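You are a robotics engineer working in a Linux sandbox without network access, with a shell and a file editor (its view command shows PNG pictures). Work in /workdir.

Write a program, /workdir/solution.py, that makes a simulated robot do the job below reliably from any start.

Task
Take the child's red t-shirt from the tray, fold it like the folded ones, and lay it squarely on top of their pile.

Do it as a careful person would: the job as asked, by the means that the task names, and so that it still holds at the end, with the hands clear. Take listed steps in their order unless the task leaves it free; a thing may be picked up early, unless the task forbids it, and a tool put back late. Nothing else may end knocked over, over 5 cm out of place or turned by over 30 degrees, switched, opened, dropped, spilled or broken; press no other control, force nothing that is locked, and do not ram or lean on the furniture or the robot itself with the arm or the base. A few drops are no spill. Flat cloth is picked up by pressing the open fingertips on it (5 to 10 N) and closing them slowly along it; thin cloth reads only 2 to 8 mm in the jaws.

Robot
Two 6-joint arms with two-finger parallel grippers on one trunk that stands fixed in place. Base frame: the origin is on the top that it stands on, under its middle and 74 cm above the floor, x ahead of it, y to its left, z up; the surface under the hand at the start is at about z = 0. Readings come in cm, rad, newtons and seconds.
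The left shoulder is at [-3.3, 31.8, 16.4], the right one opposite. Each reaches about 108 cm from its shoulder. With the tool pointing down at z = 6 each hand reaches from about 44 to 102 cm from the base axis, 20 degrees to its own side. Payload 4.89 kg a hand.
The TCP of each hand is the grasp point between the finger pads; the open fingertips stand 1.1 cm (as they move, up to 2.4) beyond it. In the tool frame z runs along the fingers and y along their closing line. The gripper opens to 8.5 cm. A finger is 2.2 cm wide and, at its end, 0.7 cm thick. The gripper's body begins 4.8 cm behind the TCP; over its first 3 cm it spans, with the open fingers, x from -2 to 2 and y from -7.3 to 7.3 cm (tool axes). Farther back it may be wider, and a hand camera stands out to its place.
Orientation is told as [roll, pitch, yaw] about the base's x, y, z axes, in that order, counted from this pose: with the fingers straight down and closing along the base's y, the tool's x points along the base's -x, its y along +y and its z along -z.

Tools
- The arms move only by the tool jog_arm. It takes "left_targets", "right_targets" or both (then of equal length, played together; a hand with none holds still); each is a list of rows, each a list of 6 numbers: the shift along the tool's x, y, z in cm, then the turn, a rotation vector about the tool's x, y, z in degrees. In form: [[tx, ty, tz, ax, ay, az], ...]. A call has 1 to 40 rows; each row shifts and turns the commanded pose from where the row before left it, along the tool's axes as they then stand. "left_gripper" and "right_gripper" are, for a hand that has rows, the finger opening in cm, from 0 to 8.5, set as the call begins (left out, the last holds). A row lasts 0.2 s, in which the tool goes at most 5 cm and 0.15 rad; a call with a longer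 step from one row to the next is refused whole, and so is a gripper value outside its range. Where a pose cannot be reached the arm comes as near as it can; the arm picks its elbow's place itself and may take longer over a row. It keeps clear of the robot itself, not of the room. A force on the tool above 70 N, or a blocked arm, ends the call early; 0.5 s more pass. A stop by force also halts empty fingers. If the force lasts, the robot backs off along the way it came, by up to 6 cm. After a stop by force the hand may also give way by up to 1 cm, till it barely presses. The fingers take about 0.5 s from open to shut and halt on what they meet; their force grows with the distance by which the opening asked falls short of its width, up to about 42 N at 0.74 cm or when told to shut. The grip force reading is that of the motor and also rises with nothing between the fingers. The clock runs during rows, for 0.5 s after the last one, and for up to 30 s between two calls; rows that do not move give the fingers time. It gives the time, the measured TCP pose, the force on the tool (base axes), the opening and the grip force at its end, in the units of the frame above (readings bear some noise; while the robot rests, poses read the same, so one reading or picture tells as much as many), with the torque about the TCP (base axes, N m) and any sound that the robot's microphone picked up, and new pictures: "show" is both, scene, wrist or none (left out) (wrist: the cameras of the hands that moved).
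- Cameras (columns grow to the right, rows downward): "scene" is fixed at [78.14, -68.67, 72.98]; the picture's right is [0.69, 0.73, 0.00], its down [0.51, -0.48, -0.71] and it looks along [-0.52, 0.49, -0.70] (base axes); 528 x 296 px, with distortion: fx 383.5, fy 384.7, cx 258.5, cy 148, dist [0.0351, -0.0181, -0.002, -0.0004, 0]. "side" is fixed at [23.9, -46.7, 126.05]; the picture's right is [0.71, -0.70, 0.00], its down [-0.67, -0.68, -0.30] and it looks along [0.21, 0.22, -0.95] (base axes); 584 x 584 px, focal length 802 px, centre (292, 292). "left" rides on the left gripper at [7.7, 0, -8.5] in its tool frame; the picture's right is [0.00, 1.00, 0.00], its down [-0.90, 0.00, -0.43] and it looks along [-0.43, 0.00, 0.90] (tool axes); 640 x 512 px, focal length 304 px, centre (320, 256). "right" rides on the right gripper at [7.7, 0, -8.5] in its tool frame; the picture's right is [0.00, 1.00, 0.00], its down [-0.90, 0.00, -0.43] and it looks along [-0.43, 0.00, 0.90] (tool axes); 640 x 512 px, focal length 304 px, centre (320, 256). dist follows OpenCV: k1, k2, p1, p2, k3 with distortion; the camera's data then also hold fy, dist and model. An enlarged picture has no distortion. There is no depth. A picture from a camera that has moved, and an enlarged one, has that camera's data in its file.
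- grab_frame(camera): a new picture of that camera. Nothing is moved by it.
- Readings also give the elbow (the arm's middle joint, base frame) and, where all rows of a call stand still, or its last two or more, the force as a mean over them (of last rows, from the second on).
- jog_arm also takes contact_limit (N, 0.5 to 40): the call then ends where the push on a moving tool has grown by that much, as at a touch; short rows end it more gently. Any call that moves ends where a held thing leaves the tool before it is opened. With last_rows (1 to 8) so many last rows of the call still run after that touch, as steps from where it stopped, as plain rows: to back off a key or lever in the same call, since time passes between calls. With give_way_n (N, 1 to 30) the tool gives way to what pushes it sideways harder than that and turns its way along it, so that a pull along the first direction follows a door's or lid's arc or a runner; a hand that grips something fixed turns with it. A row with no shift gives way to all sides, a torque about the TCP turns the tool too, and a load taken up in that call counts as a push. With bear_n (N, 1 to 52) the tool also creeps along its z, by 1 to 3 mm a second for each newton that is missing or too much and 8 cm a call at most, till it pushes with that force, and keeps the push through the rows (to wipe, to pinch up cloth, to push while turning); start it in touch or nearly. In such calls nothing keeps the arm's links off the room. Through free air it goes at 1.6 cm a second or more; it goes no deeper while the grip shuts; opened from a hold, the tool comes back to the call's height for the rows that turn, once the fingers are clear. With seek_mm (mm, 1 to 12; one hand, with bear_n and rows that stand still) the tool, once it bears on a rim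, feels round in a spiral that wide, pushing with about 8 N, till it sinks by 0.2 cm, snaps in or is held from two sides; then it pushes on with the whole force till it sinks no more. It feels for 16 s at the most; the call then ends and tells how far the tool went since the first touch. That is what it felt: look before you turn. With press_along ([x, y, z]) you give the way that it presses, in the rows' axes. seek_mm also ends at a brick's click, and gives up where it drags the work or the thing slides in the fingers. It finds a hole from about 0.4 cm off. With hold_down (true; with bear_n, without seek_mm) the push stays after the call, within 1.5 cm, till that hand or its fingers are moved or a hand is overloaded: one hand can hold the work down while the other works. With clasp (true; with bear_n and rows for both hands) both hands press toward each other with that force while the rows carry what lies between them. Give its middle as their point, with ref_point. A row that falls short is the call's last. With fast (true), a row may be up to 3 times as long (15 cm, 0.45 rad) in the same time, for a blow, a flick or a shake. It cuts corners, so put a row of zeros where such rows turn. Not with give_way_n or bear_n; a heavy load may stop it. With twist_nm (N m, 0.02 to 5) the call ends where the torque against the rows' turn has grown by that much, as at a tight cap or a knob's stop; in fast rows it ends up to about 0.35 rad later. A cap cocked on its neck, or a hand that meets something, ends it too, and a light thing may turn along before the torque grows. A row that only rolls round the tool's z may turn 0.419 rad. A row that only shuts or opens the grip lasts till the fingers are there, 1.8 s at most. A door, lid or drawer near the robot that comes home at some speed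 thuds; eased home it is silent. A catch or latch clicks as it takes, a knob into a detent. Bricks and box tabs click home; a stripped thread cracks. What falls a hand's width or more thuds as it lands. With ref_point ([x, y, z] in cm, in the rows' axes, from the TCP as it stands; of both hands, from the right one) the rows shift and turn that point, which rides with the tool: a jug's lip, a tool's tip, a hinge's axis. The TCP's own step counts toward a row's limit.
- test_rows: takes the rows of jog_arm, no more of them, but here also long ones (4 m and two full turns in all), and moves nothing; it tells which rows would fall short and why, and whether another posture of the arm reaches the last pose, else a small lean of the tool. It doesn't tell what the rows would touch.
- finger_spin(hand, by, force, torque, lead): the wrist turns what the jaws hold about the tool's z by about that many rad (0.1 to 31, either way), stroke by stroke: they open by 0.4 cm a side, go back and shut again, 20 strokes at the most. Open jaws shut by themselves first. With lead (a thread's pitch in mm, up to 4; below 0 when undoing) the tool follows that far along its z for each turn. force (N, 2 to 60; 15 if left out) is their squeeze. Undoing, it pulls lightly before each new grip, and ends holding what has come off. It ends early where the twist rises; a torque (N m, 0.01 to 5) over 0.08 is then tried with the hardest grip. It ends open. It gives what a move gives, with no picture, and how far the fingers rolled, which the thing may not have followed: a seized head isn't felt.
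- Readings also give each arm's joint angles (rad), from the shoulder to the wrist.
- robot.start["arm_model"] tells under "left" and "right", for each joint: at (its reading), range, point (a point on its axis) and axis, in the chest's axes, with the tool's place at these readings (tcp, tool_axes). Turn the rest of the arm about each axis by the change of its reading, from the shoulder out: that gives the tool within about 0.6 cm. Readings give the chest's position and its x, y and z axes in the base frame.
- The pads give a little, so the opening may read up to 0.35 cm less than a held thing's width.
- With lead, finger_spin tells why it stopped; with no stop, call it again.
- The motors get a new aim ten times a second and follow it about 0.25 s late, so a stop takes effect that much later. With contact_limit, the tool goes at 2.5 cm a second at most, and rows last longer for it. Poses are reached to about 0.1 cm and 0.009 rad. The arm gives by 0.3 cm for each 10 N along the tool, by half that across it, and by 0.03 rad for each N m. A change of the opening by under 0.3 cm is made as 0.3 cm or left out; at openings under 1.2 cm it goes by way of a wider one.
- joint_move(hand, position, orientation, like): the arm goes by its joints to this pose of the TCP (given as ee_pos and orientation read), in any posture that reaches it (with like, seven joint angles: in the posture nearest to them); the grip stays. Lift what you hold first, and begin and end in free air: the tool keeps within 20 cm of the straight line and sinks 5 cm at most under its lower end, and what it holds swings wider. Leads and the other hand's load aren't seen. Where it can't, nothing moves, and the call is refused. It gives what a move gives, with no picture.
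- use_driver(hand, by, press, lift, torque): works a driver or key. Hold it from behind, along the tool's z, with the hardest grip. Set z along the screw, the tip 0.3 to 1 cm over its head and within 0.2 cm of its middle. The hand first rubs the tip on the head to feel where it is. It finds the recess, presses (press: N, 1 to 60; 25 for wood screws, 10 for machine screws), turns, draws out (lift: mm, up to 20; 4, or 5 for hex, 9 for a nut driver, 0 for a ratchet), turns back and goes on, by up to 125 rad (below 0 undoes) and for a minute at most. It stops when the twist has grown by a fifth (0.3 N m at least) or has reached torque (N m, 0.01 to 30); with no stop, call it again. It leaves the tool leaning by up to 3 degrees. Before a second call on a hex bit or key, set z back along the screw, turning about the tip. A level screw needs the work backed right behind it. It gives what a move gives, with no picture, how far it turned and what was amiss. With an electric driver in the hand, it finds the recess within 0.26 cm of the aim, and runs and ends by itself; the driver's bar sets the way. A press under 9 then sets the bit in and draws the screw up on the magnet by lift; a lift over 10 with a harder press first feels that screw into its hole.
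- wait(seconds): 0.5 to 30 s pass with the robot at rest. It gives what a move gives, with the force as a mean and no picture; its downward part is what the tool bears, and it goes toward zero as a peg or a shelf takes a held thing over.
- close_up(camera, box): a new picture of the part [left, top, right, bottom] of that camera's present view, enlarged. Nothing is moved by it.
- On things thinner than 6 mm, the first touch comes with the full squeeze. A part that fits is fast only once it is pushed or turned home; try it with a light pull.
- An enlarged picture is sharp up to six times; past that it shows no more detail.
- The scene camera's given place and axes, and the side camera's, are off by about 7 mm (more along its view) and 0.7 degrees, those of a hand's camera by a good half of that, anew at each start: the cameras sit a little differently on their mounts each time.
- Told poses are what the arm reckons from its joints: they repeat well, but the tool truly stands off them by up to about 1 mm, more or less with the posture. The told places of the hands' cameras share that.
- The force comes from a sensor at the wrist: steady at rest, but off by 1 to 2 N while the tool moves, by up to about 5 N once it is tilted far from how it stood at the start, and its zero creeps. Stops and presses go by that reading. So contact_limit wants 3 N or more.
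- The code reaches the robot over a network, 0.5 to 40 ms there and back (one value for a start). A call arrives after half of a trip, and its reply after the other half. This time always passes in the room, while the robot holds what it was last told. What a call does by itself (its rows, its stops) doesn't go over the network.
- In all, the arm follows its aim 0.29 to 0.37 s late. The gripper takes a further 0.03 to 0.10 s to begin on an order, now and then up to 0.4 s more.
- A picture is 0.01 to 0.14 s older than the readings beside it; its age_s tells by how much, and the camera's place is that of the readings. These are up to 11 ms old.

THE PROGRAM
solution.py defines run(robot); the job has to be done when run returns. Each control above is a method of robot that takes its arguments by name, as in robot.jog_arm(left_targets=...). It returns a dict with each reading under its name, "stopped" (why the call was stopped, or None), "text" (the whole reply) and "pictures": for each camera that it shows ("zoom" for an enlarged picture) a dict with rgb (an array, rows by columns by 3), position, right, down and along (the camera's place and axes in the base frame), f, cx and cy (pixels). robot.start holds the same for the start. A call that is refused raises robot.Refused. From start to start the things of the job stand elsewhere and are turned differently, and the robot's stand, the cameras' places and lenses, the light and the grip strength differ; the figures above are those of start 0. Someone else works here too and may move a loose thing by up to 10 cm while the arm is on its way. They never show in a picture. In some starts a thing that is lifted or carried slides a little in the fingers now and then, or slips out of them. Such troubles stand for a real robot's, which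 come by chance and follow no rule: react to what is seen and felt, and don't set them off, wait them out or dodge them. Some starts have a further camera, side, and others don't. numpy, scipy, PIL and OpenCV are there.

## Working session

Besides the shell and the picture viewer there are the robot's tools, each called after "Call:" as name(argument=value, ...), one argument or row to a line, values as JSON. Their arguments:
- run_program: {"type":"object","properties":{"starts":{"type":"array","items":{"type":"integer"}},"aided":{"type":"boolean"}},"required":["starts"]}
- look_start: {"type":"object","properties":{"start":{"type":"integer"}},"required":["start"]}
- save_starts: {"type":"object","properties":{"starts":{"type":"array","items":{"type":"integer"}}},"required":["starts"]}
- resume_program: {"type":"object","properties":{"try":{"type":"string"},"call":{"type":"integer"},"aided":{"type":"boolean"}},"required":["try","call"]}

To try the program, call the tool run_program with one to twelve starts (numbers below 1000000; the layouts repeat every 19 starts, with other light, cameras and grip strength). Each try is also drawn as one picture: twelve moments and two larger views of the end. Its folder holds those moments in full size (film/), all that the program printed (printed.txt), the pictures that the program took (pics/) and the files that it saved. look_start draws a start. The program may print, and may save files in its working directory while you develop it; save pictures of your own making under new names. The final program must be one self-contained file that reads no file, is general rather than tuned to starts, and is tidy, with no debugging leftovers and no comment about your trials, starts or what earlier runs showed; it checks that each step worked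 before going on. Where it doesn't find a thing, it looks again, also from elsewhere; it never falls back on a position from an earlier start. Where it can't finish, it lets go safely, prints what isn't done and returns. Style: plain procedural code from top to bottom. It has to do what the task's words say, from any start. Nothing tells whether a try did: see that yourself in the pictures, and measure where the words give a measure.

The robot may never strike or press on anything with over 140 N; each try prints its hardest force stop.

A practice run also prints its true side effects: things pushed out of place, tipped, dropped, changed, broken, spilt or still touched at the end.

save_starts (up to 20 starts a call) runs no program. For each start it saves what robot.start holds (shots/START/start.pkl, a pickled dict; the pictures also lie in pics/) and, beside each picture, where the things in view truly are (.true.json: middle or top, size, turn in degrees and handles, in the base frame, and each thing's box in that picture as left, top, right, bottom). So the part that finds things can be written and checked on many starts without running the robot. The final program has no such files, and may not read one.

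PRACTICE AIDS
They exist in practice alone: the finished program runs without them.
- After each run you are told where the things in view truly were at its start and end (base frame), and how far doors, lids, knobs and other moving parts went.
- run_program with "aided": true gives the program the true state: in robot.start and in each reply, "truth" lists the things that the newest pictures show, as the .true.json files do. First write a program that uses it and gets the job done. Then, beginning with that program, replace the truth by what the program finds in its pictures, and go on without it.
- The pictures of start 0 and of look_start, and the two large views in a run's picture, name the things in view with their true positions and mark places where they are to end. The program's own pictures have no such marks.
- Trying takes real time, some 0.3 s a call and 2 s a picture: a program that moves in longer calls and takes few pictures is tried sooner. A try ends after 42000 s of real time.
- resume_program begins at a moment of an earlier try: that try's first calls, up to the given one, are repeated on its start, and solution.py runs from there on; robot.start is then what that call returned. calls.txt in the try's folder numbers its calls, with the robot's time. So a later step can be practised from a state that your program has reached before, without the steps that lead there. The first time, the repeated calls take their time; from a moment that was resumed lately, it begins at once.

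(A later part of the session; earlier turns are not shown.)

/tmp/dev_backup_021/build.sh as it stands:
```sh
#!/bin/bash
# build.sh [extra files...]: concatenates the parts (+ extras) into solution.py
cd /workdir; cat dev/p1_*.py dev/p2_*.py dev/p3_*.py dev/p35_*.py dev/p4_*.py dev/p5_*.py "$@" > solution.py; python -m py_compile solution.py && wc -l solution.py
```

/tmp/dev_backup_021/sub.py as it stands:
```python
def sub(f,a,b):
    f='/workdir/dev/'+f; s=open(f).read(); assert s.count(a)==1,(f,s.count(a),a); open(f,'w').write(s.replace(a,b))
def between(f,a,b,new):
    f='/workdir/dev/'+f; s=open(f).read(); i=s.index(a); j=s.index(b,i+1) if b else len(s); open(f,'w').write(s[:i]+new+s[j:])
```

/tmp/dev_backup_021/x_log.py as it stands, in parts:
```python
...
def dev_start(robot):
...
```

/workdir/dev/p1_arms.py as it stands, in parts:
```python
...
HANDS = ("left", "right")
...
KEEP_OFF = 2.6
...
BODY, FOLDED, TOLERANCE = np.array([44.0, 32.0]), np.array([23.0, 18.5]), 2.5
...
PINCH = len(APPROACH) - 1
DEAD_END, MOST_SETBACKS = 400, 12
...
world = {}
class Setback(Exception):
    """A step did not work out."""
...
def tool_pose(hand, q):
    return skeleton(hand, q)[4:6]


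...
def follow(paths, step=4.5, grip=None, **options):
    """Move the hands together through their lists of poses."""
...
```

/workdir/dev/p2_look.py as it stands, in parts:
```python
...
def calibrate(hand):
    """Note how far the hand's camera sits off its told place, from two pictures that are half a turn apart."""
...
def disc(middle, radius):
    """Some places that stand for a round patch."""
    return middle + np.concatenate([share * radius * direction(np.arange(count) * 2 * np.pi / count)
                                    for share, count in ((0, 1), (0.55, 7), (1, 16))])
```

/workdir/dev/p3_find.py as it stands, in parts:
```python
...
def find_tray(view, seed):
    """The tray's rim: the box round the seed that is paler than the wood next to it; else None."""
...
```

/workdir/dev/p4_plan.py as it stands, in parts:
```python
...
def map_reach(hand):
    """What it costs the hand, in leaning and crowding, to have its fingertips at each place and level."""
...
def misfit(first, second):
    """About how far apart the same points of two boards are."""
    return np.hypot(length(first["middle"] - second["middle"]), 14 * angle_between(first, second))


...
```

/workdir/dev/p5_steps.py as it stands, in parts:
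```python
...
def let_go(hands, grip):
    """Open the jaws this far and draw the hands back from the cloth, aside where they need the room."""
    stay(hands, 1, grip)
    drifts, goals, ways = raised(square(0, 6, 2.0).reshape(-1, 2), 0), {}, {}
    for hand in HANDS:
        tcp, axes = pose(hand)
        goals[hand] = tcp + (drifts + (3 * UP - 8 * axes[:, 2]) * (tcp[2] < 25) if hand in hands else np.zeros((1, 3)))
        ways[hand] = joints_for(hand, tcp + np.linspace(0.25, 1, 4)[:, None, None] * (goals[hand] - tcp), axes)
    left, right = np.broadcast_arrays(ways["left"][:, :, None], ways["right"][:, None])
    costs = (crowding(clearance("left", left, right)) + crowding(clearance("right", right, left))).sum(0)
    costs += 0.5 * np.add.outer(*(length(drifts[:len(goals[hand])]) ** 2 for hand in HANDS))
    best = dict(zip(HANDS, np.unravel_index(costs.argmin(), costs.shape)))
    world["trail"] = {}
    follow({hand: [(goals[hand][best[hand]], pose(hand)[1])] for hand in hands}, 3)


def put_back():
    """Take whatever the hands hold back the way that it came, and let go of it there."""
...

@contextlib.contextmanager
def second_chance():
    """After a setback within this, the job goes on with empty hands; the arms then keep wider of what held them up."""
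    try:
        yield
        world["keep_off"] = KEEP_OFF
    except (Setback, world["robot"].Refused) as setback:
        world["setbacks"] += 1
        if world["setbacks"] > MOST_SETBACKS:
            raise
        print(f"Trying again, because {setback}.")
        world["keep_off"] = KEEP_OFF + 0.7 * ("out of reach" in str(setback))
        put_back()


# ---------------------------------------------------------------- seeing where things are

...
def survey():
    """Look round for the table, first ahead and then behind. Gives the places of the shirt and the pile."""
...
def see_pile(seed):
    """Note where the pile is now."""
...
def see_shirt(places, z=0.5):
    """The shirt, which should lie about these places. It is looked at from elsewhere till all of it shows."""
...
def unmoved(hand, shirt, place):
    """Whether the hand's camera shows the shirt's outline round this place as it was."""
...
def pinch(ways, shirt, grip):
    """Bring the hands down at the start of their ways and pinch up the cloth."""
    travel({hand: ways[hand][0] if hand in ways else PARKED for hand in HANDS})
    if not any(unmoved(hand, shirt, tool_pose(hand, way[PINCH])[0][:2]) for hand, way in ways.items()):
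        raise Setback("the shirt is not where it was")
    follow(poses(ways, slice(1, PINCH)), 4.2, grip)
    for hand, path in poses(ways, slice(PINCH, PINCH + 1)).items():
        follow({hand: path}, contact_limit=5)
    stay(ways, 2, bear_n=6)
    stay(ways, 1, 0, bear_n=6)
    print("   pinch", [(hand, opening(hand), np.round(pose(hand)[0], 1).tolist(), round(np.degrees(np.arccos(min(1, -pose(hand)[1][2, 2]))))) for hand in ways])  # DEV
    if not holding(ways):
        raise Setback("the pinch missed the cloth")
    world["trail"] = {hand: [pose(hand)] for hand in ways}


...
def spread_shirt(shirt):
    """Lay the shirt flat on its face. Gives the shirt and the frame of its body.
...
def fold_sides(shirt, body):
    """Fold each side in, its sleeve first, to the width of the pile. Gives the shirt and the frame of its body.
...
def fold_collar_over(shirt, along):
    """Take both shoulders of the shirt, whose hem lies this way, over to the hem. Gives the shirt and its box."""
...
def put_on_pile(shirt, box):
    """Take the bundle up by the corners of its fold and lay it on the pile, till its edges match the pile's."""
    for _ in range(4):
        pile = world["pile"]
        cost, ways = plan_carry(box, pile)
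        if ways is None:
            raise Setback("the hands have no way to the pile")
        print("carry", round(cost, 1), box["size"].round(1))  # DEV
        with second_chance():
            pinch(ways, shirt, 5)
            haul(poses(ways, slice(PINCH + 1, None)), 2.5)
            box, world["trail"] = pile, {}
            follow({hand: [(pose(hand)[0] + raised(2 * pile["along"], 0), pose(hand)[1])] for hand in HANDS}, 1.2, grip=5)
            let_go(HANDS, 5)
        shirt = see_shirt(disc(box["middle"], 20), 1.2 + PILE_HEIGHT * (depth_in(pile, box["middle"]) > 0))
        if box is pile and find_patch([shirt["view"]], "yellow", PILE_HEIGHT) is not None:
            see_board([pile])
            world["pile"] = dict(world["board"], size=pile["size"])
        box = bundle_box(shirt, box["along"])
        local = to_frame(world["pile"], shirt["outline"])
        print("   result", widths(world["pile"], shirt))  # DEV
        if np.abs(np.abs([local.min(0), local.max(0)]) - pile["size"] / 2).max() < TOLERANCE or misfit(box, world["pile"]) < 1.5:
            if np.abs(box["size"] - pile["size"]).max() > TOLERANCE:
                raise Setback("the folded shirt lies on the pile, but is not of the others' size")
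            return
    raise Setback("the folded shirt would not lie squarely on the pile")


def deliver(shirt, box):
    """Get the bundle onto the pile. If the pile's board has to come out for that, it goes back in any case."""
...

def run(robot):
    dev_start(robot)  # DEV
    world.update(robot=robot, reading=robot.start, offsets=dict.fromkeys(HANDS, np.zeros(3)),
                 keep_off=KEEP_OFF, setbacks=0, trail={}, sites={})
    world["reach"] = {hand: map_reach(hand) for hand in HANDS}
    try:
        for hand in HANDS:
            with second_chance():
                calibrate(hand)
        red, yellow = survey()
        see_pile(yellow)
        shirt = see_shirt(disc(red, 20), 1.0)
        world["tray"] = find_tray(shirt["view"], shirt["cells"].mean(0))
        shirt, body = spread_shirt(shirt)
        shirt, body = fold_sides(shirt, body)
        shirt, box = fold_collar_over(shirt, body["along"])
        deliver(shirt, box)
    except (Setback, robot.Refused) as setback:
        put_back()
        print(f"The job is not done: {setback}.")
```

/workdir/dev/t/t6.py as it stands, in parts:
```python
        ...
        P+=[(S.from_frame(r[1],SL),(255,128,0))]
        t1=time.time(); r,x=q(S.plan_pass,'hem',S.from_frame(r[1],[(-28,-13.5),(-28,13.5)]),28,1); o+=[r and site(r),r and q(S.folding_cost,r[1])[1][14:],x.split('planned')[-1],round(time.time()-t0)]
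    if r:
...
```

```bash
cd /workdir; grep -h -B2 -A1 -E "STOP|slipped|missed|not where" runs/0[123]*/log.txt | cut -c1-210 | head -70; grep -c "" runs/03[3-5]*/printed.txt
```

```text
191.2 1034    hover left [0.2 0.3 0.3]
198.1 1086    pinch [('left', 0.0, [44.7, 4.9, 6.0], 0), ('right', 0.48, [31.7, -31.9, 2.8], 0)]
198.1 1086 The pinch missed the cloth.
204.2 1123    flat? [39.2 33. ] [4.6 5.2] [-1.9 -1.6] 1.5 1237.0625
--
 73.3  128    hover left [0.7 4.1 6.7]
 73.3  129    hover right [0.8 2.2 2.8]
 73.3  129 The shirt is not where it was.
 75.7  136    option 35.9 sleeves -1 [-38.   2.] -115 dp inf
--
108.6  198    hover left [0.5 3.5 5.7]
108.6  198    hover right [0.5 2.4 3.3]
108.6  198 The shirt is not where it was.
111.0  205    option 36.5 sleeves -1 [-38.   2.] -115 dp inf
--
143.0  268    hover left [0.6 3.4 5.7]
143.0  269    hover right [0.5 2.4 3.3]
143.0  269 The shirt is not where it was.
145.6  276    option 34.6 sleeves -1 [-38.   2.] -115 dp inf
--
178.5  337    hover left [0.7 3.6 5.8]
178.5  338    hover right [0.5 2.5 3.3]
178.5  338 The shirt is not where it was.
180.9  345    option 36.2 sleeves -1 [-38.   2.] -115 dp inf
--
213.8  407    hover left [0.7 3.6 5.8]
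213.8  407    hover right [0.5 2.5 3.5]
213.8  407 The shirt is not where it was.
216.2  414    option 36.9 sleeves -1 [-38.   2.] -115 dp inf
--
249.1  477    hover left [0.6 3.4 5.8]
249.1  478    hover right [0.5 2.4 3.2]
249.1  478 The shirt is not where it was.
251.6  485    option 36.5 sleeves -1 [-38.   2.] -115 dp inf
--
283.6  550    hover left [0.8 3.5 5.7]
283.6  551    hover right [0.5 2.5 3.3]
283.6  551 The shirt is not where it was.
286.0  557    option 35.8 sleeves -1 [-38.   2.] -115 dp inf
--
319.0  618    hover left [0.7 3.4 5.7]
319.0  618    hover right [0.6 2.5 3.4]
319.0  618 The shirt is not where it was.
322.4  626    option 34.4 sleeves -1 [-38.   2.] -115 dp inf
--
356.1  688    hover left [0.6 3.3 6.2]
356.1  689    hover right [1.  2.3 3.4]
356.1  689 The shirt is not where it was.
359.3  696    option 34.7 sleeves -1 [-38.   2.] -115 dp inf
--
392.1  759    hover left [0.5 3.3 6.3]
392.1  760    hover right [0.9 2.3 3.4]
392.1  760 The shirt is not where it was.
395.3  763 The shirt is not folded on the pile: the shirt would not lie flat.
--
197.7  995    hover left 85 [1.1 1.3 1.6]
205.9 1040    pinch [('left', 0.0, [61.7, 9.1, 2.6], 0), ('right', 0.0, [63.8, -5.6, 2.7], 0)]
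205.9 1040 The pinch missed the cloth.
209.2 1068 The shirt is not folded on the pile: missed.
--
104.2  657 fold [ 53.4 -19.3] [48.4 -0.3] ['left'] 1.0
112.2  664    hover left 102 [0.7 1.5 1.7]
112.2  664 The shirt is not where it was.
114.7  666    sides 1 sleeve -13.6/14.8 -20.6/19.3 -20.6/19.8 -16.5/16.2 -16.5/16.2 -16.1/16.0 -15.3/15.0 v 0.1 44.0
--
395.3   12    hover left 129 [0.1 0.2 0.5]
405.4  102    pinch [('left', 0.86, [-33.6, 10.8, 3.0], 0)]
422.1  312    STOP stopped in row 3 (left hand): the arm was blocked (arm near the robot's body); the commanded pose is now the measured one
422.1  312 FAILED the left hand did not get where it was to go (stopped in row 3 (left hand): the arm was blocked (arm near the robot's body); the commanded pose is now the measured one)
--
runs/033_start532/printed.txt:0
runs/033_start533/printed.txt:0
runs/033_start536/printed.txt:0
runs/033_start537/printed.txt:1
runs/033_start540/printed.txt:0
runs/033_start550/printed.txt:1
runs/034_start515/printed.txt:0
runs/034_start516/printed.txt:0
runs/034_start519/printed.txt:0
runs/034_start520/printed.txt:0
runs/034_start524/printed.txt:0
runs/034_start526/printed.txt:0
runs/035_start553/printed.txt:0
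runs/035_start554/printed.txt:0
runs/035_start556/printed.txt:0
runs/035_start557/printed.txt:0
runs/035_start565/printed.txt:1
runs/035_start569/printed.txt:1
```

```bash
cd /workdir/dev; cat > /tmp/e2.py <<'E'
from sub import *
sub('p5_steps.py','''    world["trail"] = {}
    follow({hand: [(goals''','''    world.update(trail={}, keep_off=KEEP_OFF)
    follow({hand: [(goals''')
between('p5_steps.py','@contextlib.contextmanager','# ---------------------------------------------------------------- seeing','''@contextlib.contextmanager
def second_chance():
    """After a setback within this, the job goes on with empty hands. An arm that was held up keeps wider in its next try."""
    try:
        yield
    except (Setback, world["robot"].Refused) as setback:
        world["setbacks"] += 1
        if world["setbacks"] > MOST_SETBACKS:
            raise
        print(f"Trying again, because {setback}.")
        put_back()
        world["keep_off"] += 0.7 * ("did not get" in str(setback))


''')
sub('p5_steps.py','''    if not any(unmoved(hand, shirt, tool_pose(hand, way[PINCH])[0][:2]) for hand, way in ways.items()):
        raise''','''    moved_away = not any(unmoved(hand, shirt, tool_pose(hand, way[PINCH])[0][:2]) for hand, way in ways.items())
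    world["doubt"] = moved_away and not world["doubt"]
    if world["doubt"]:
        raise''')
sub('p5_steps.py','''    """Bring the hands down at the start of their ways and pinch up the cloth."""''','''    """Bring the hands down at the start of their ways and pinch up the cloth.

    If the shirt seems to have moved meanwhile, it has to be looked at anew; that look is then trusted.
    """''')
between('p5_steps.py','        if np.abs(np.abs([local.min(0)','    raise Setback("the folded shirt would not lie squarely','''        excess = np.array([-local.min(0), local.max(0)]) - pile["size"] / 2
        if np.abs([*excess, excess.sum(0)]).max() < TOLERANCE:
            return
        if misfit(box, world["pile"]) < 1.5:
            raise Setback("it lies on the pile, but is not of the others' size")
''')
sub('p5_steps.py','"the folded shirt would not lie squarely on the pile"','"it would not stay square with the others"')
between('p5_steps.py','def run(robot):',None,'''def run(robot):
    dev_start(robot)  # DEV
    world.update(robot=robot, reading=robot.start, offsets=dict.fromkeys(HANDS, np.zeros(3)),
                 keep_off=KEEP_OFF, setbacks=0, doubt=False, trail={}, sites={})
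    world["reach"] = {hand: map_reach(hand) for hand in HANDS}
    undone = ["spreading the shirt", "folding it", "laying it on the pile"]
    try:
        for hand in HANDS:
            with second_chance():
                calibrate(hand)
        red, yellow = survey()
        see_pile(yellow)
        shirt = see_shirt(disc(red, 20), 1.0)
        world["tray"] = find_tray(shirt["view"], shirt["cells"].mean(0))
        shirt, body = spread_shirt(shirt)
        undone.pop(0)
        shirt, body = fold_sides(shirt, body)
        shirt, box = fold_collar_over(shirt, body["along"])
        undone.pop(0)
        deliver(shirt, box)
    except (Setback, robot.Refused, ValueError, IndexError) as setback:
        import traceback; print(traceback.format_exc())  # DEV
        put_back()
        print(f"Not done: {', '.join(undone)}; {setback}.")
''')
E
PYTHONPATH=. python /tmp/e2.py; cd ..; dev/build.sh dev/x_log.py; cd dev/t; sed -i "s/(-28,-13.5),(-28,13.5)/(-24.5,-13.5),(-24.5,13.5)/; s/setbacks=0,/setbacks=0,doubt=False,/" t6.py t7.py; export OMP_NUM_THREADS=1; (timeout 560 python t6.py 14 18 2 > /tmp/a.txt 2>&1 &  timeout 560 python t6.py 5 3 8 > /tmp/b.txt 2>&1; wait); cat /tmp/a.txt /tmp/b.txt
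```

```text
1635 solution.py
14 | relay -1 [-32.  14.] -100 |  89.9; | sleeves -1 [-56.  32.] 140 |  67.4; | hem 1 [-22.  -2.] -45 |  1.1  1.1 13.9  8.7 20.3 30.7; |  59.7; | 197 | direct inf | goal (-45,26) 131 carry 18
5 | sleeves 1 [ 48. -22.] -60 |  125.5; | hem 1 [54. -2.] 35 |  1.1  1.1  1.1  1.1 23.8 34.4; |  91.4; | 228 | direct 44 | goal (21,16) 66 carry 44
3 | relay -1 [-32.  14.] -100 |  104.6; | sleeves -1 [-42.  26.] 120 |  92.1; | hem 1 [-22.   2.] -50 |  1.1  1.1  7.3 12.4 27.6 46. ; |  86.9; | 159 | direct inf | goal (-47,29) 134 carry 30
```

```bash
cd /workdir; wc -l solution.py dev/p*.py dev/x_log.py; cat dev/build.sh; python -c "import ast;ast.parse(open('solution.py').read())"; ls runs | tail -15
```

```text
  1635 solution.py
   323 dev/p1_arms.py
   102 dev/p2_look.py
   127 dev/p35_shirt.py
   148 dev/p3_find.py
   469 dev/p4_plan.py
   439 dev/p5_steps.py
    25 dev/plan_view.py
    12 dev/pre.py
    27 dev/x_log.py
  3307 total
#!/bin/bash
# build.sh [extra files...]: concatenates the parts (+ extras) into solution.py
cd /workdir; cat dev/p1_*.py dev/p2_*.py dev/p3_*.py dev/p35_*.py dev/p4_*.py dev/p5_*.py "$@" > solution.py; python -m py_compile solution.py && wc -l solution.py
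033_start537
033_start540
033_start550
034_start515
034_start516
034_start519
034_start520
034_start524
034_start526
035_start553
035_start554
035_start556
035_start557
035_start565
035_start569
```

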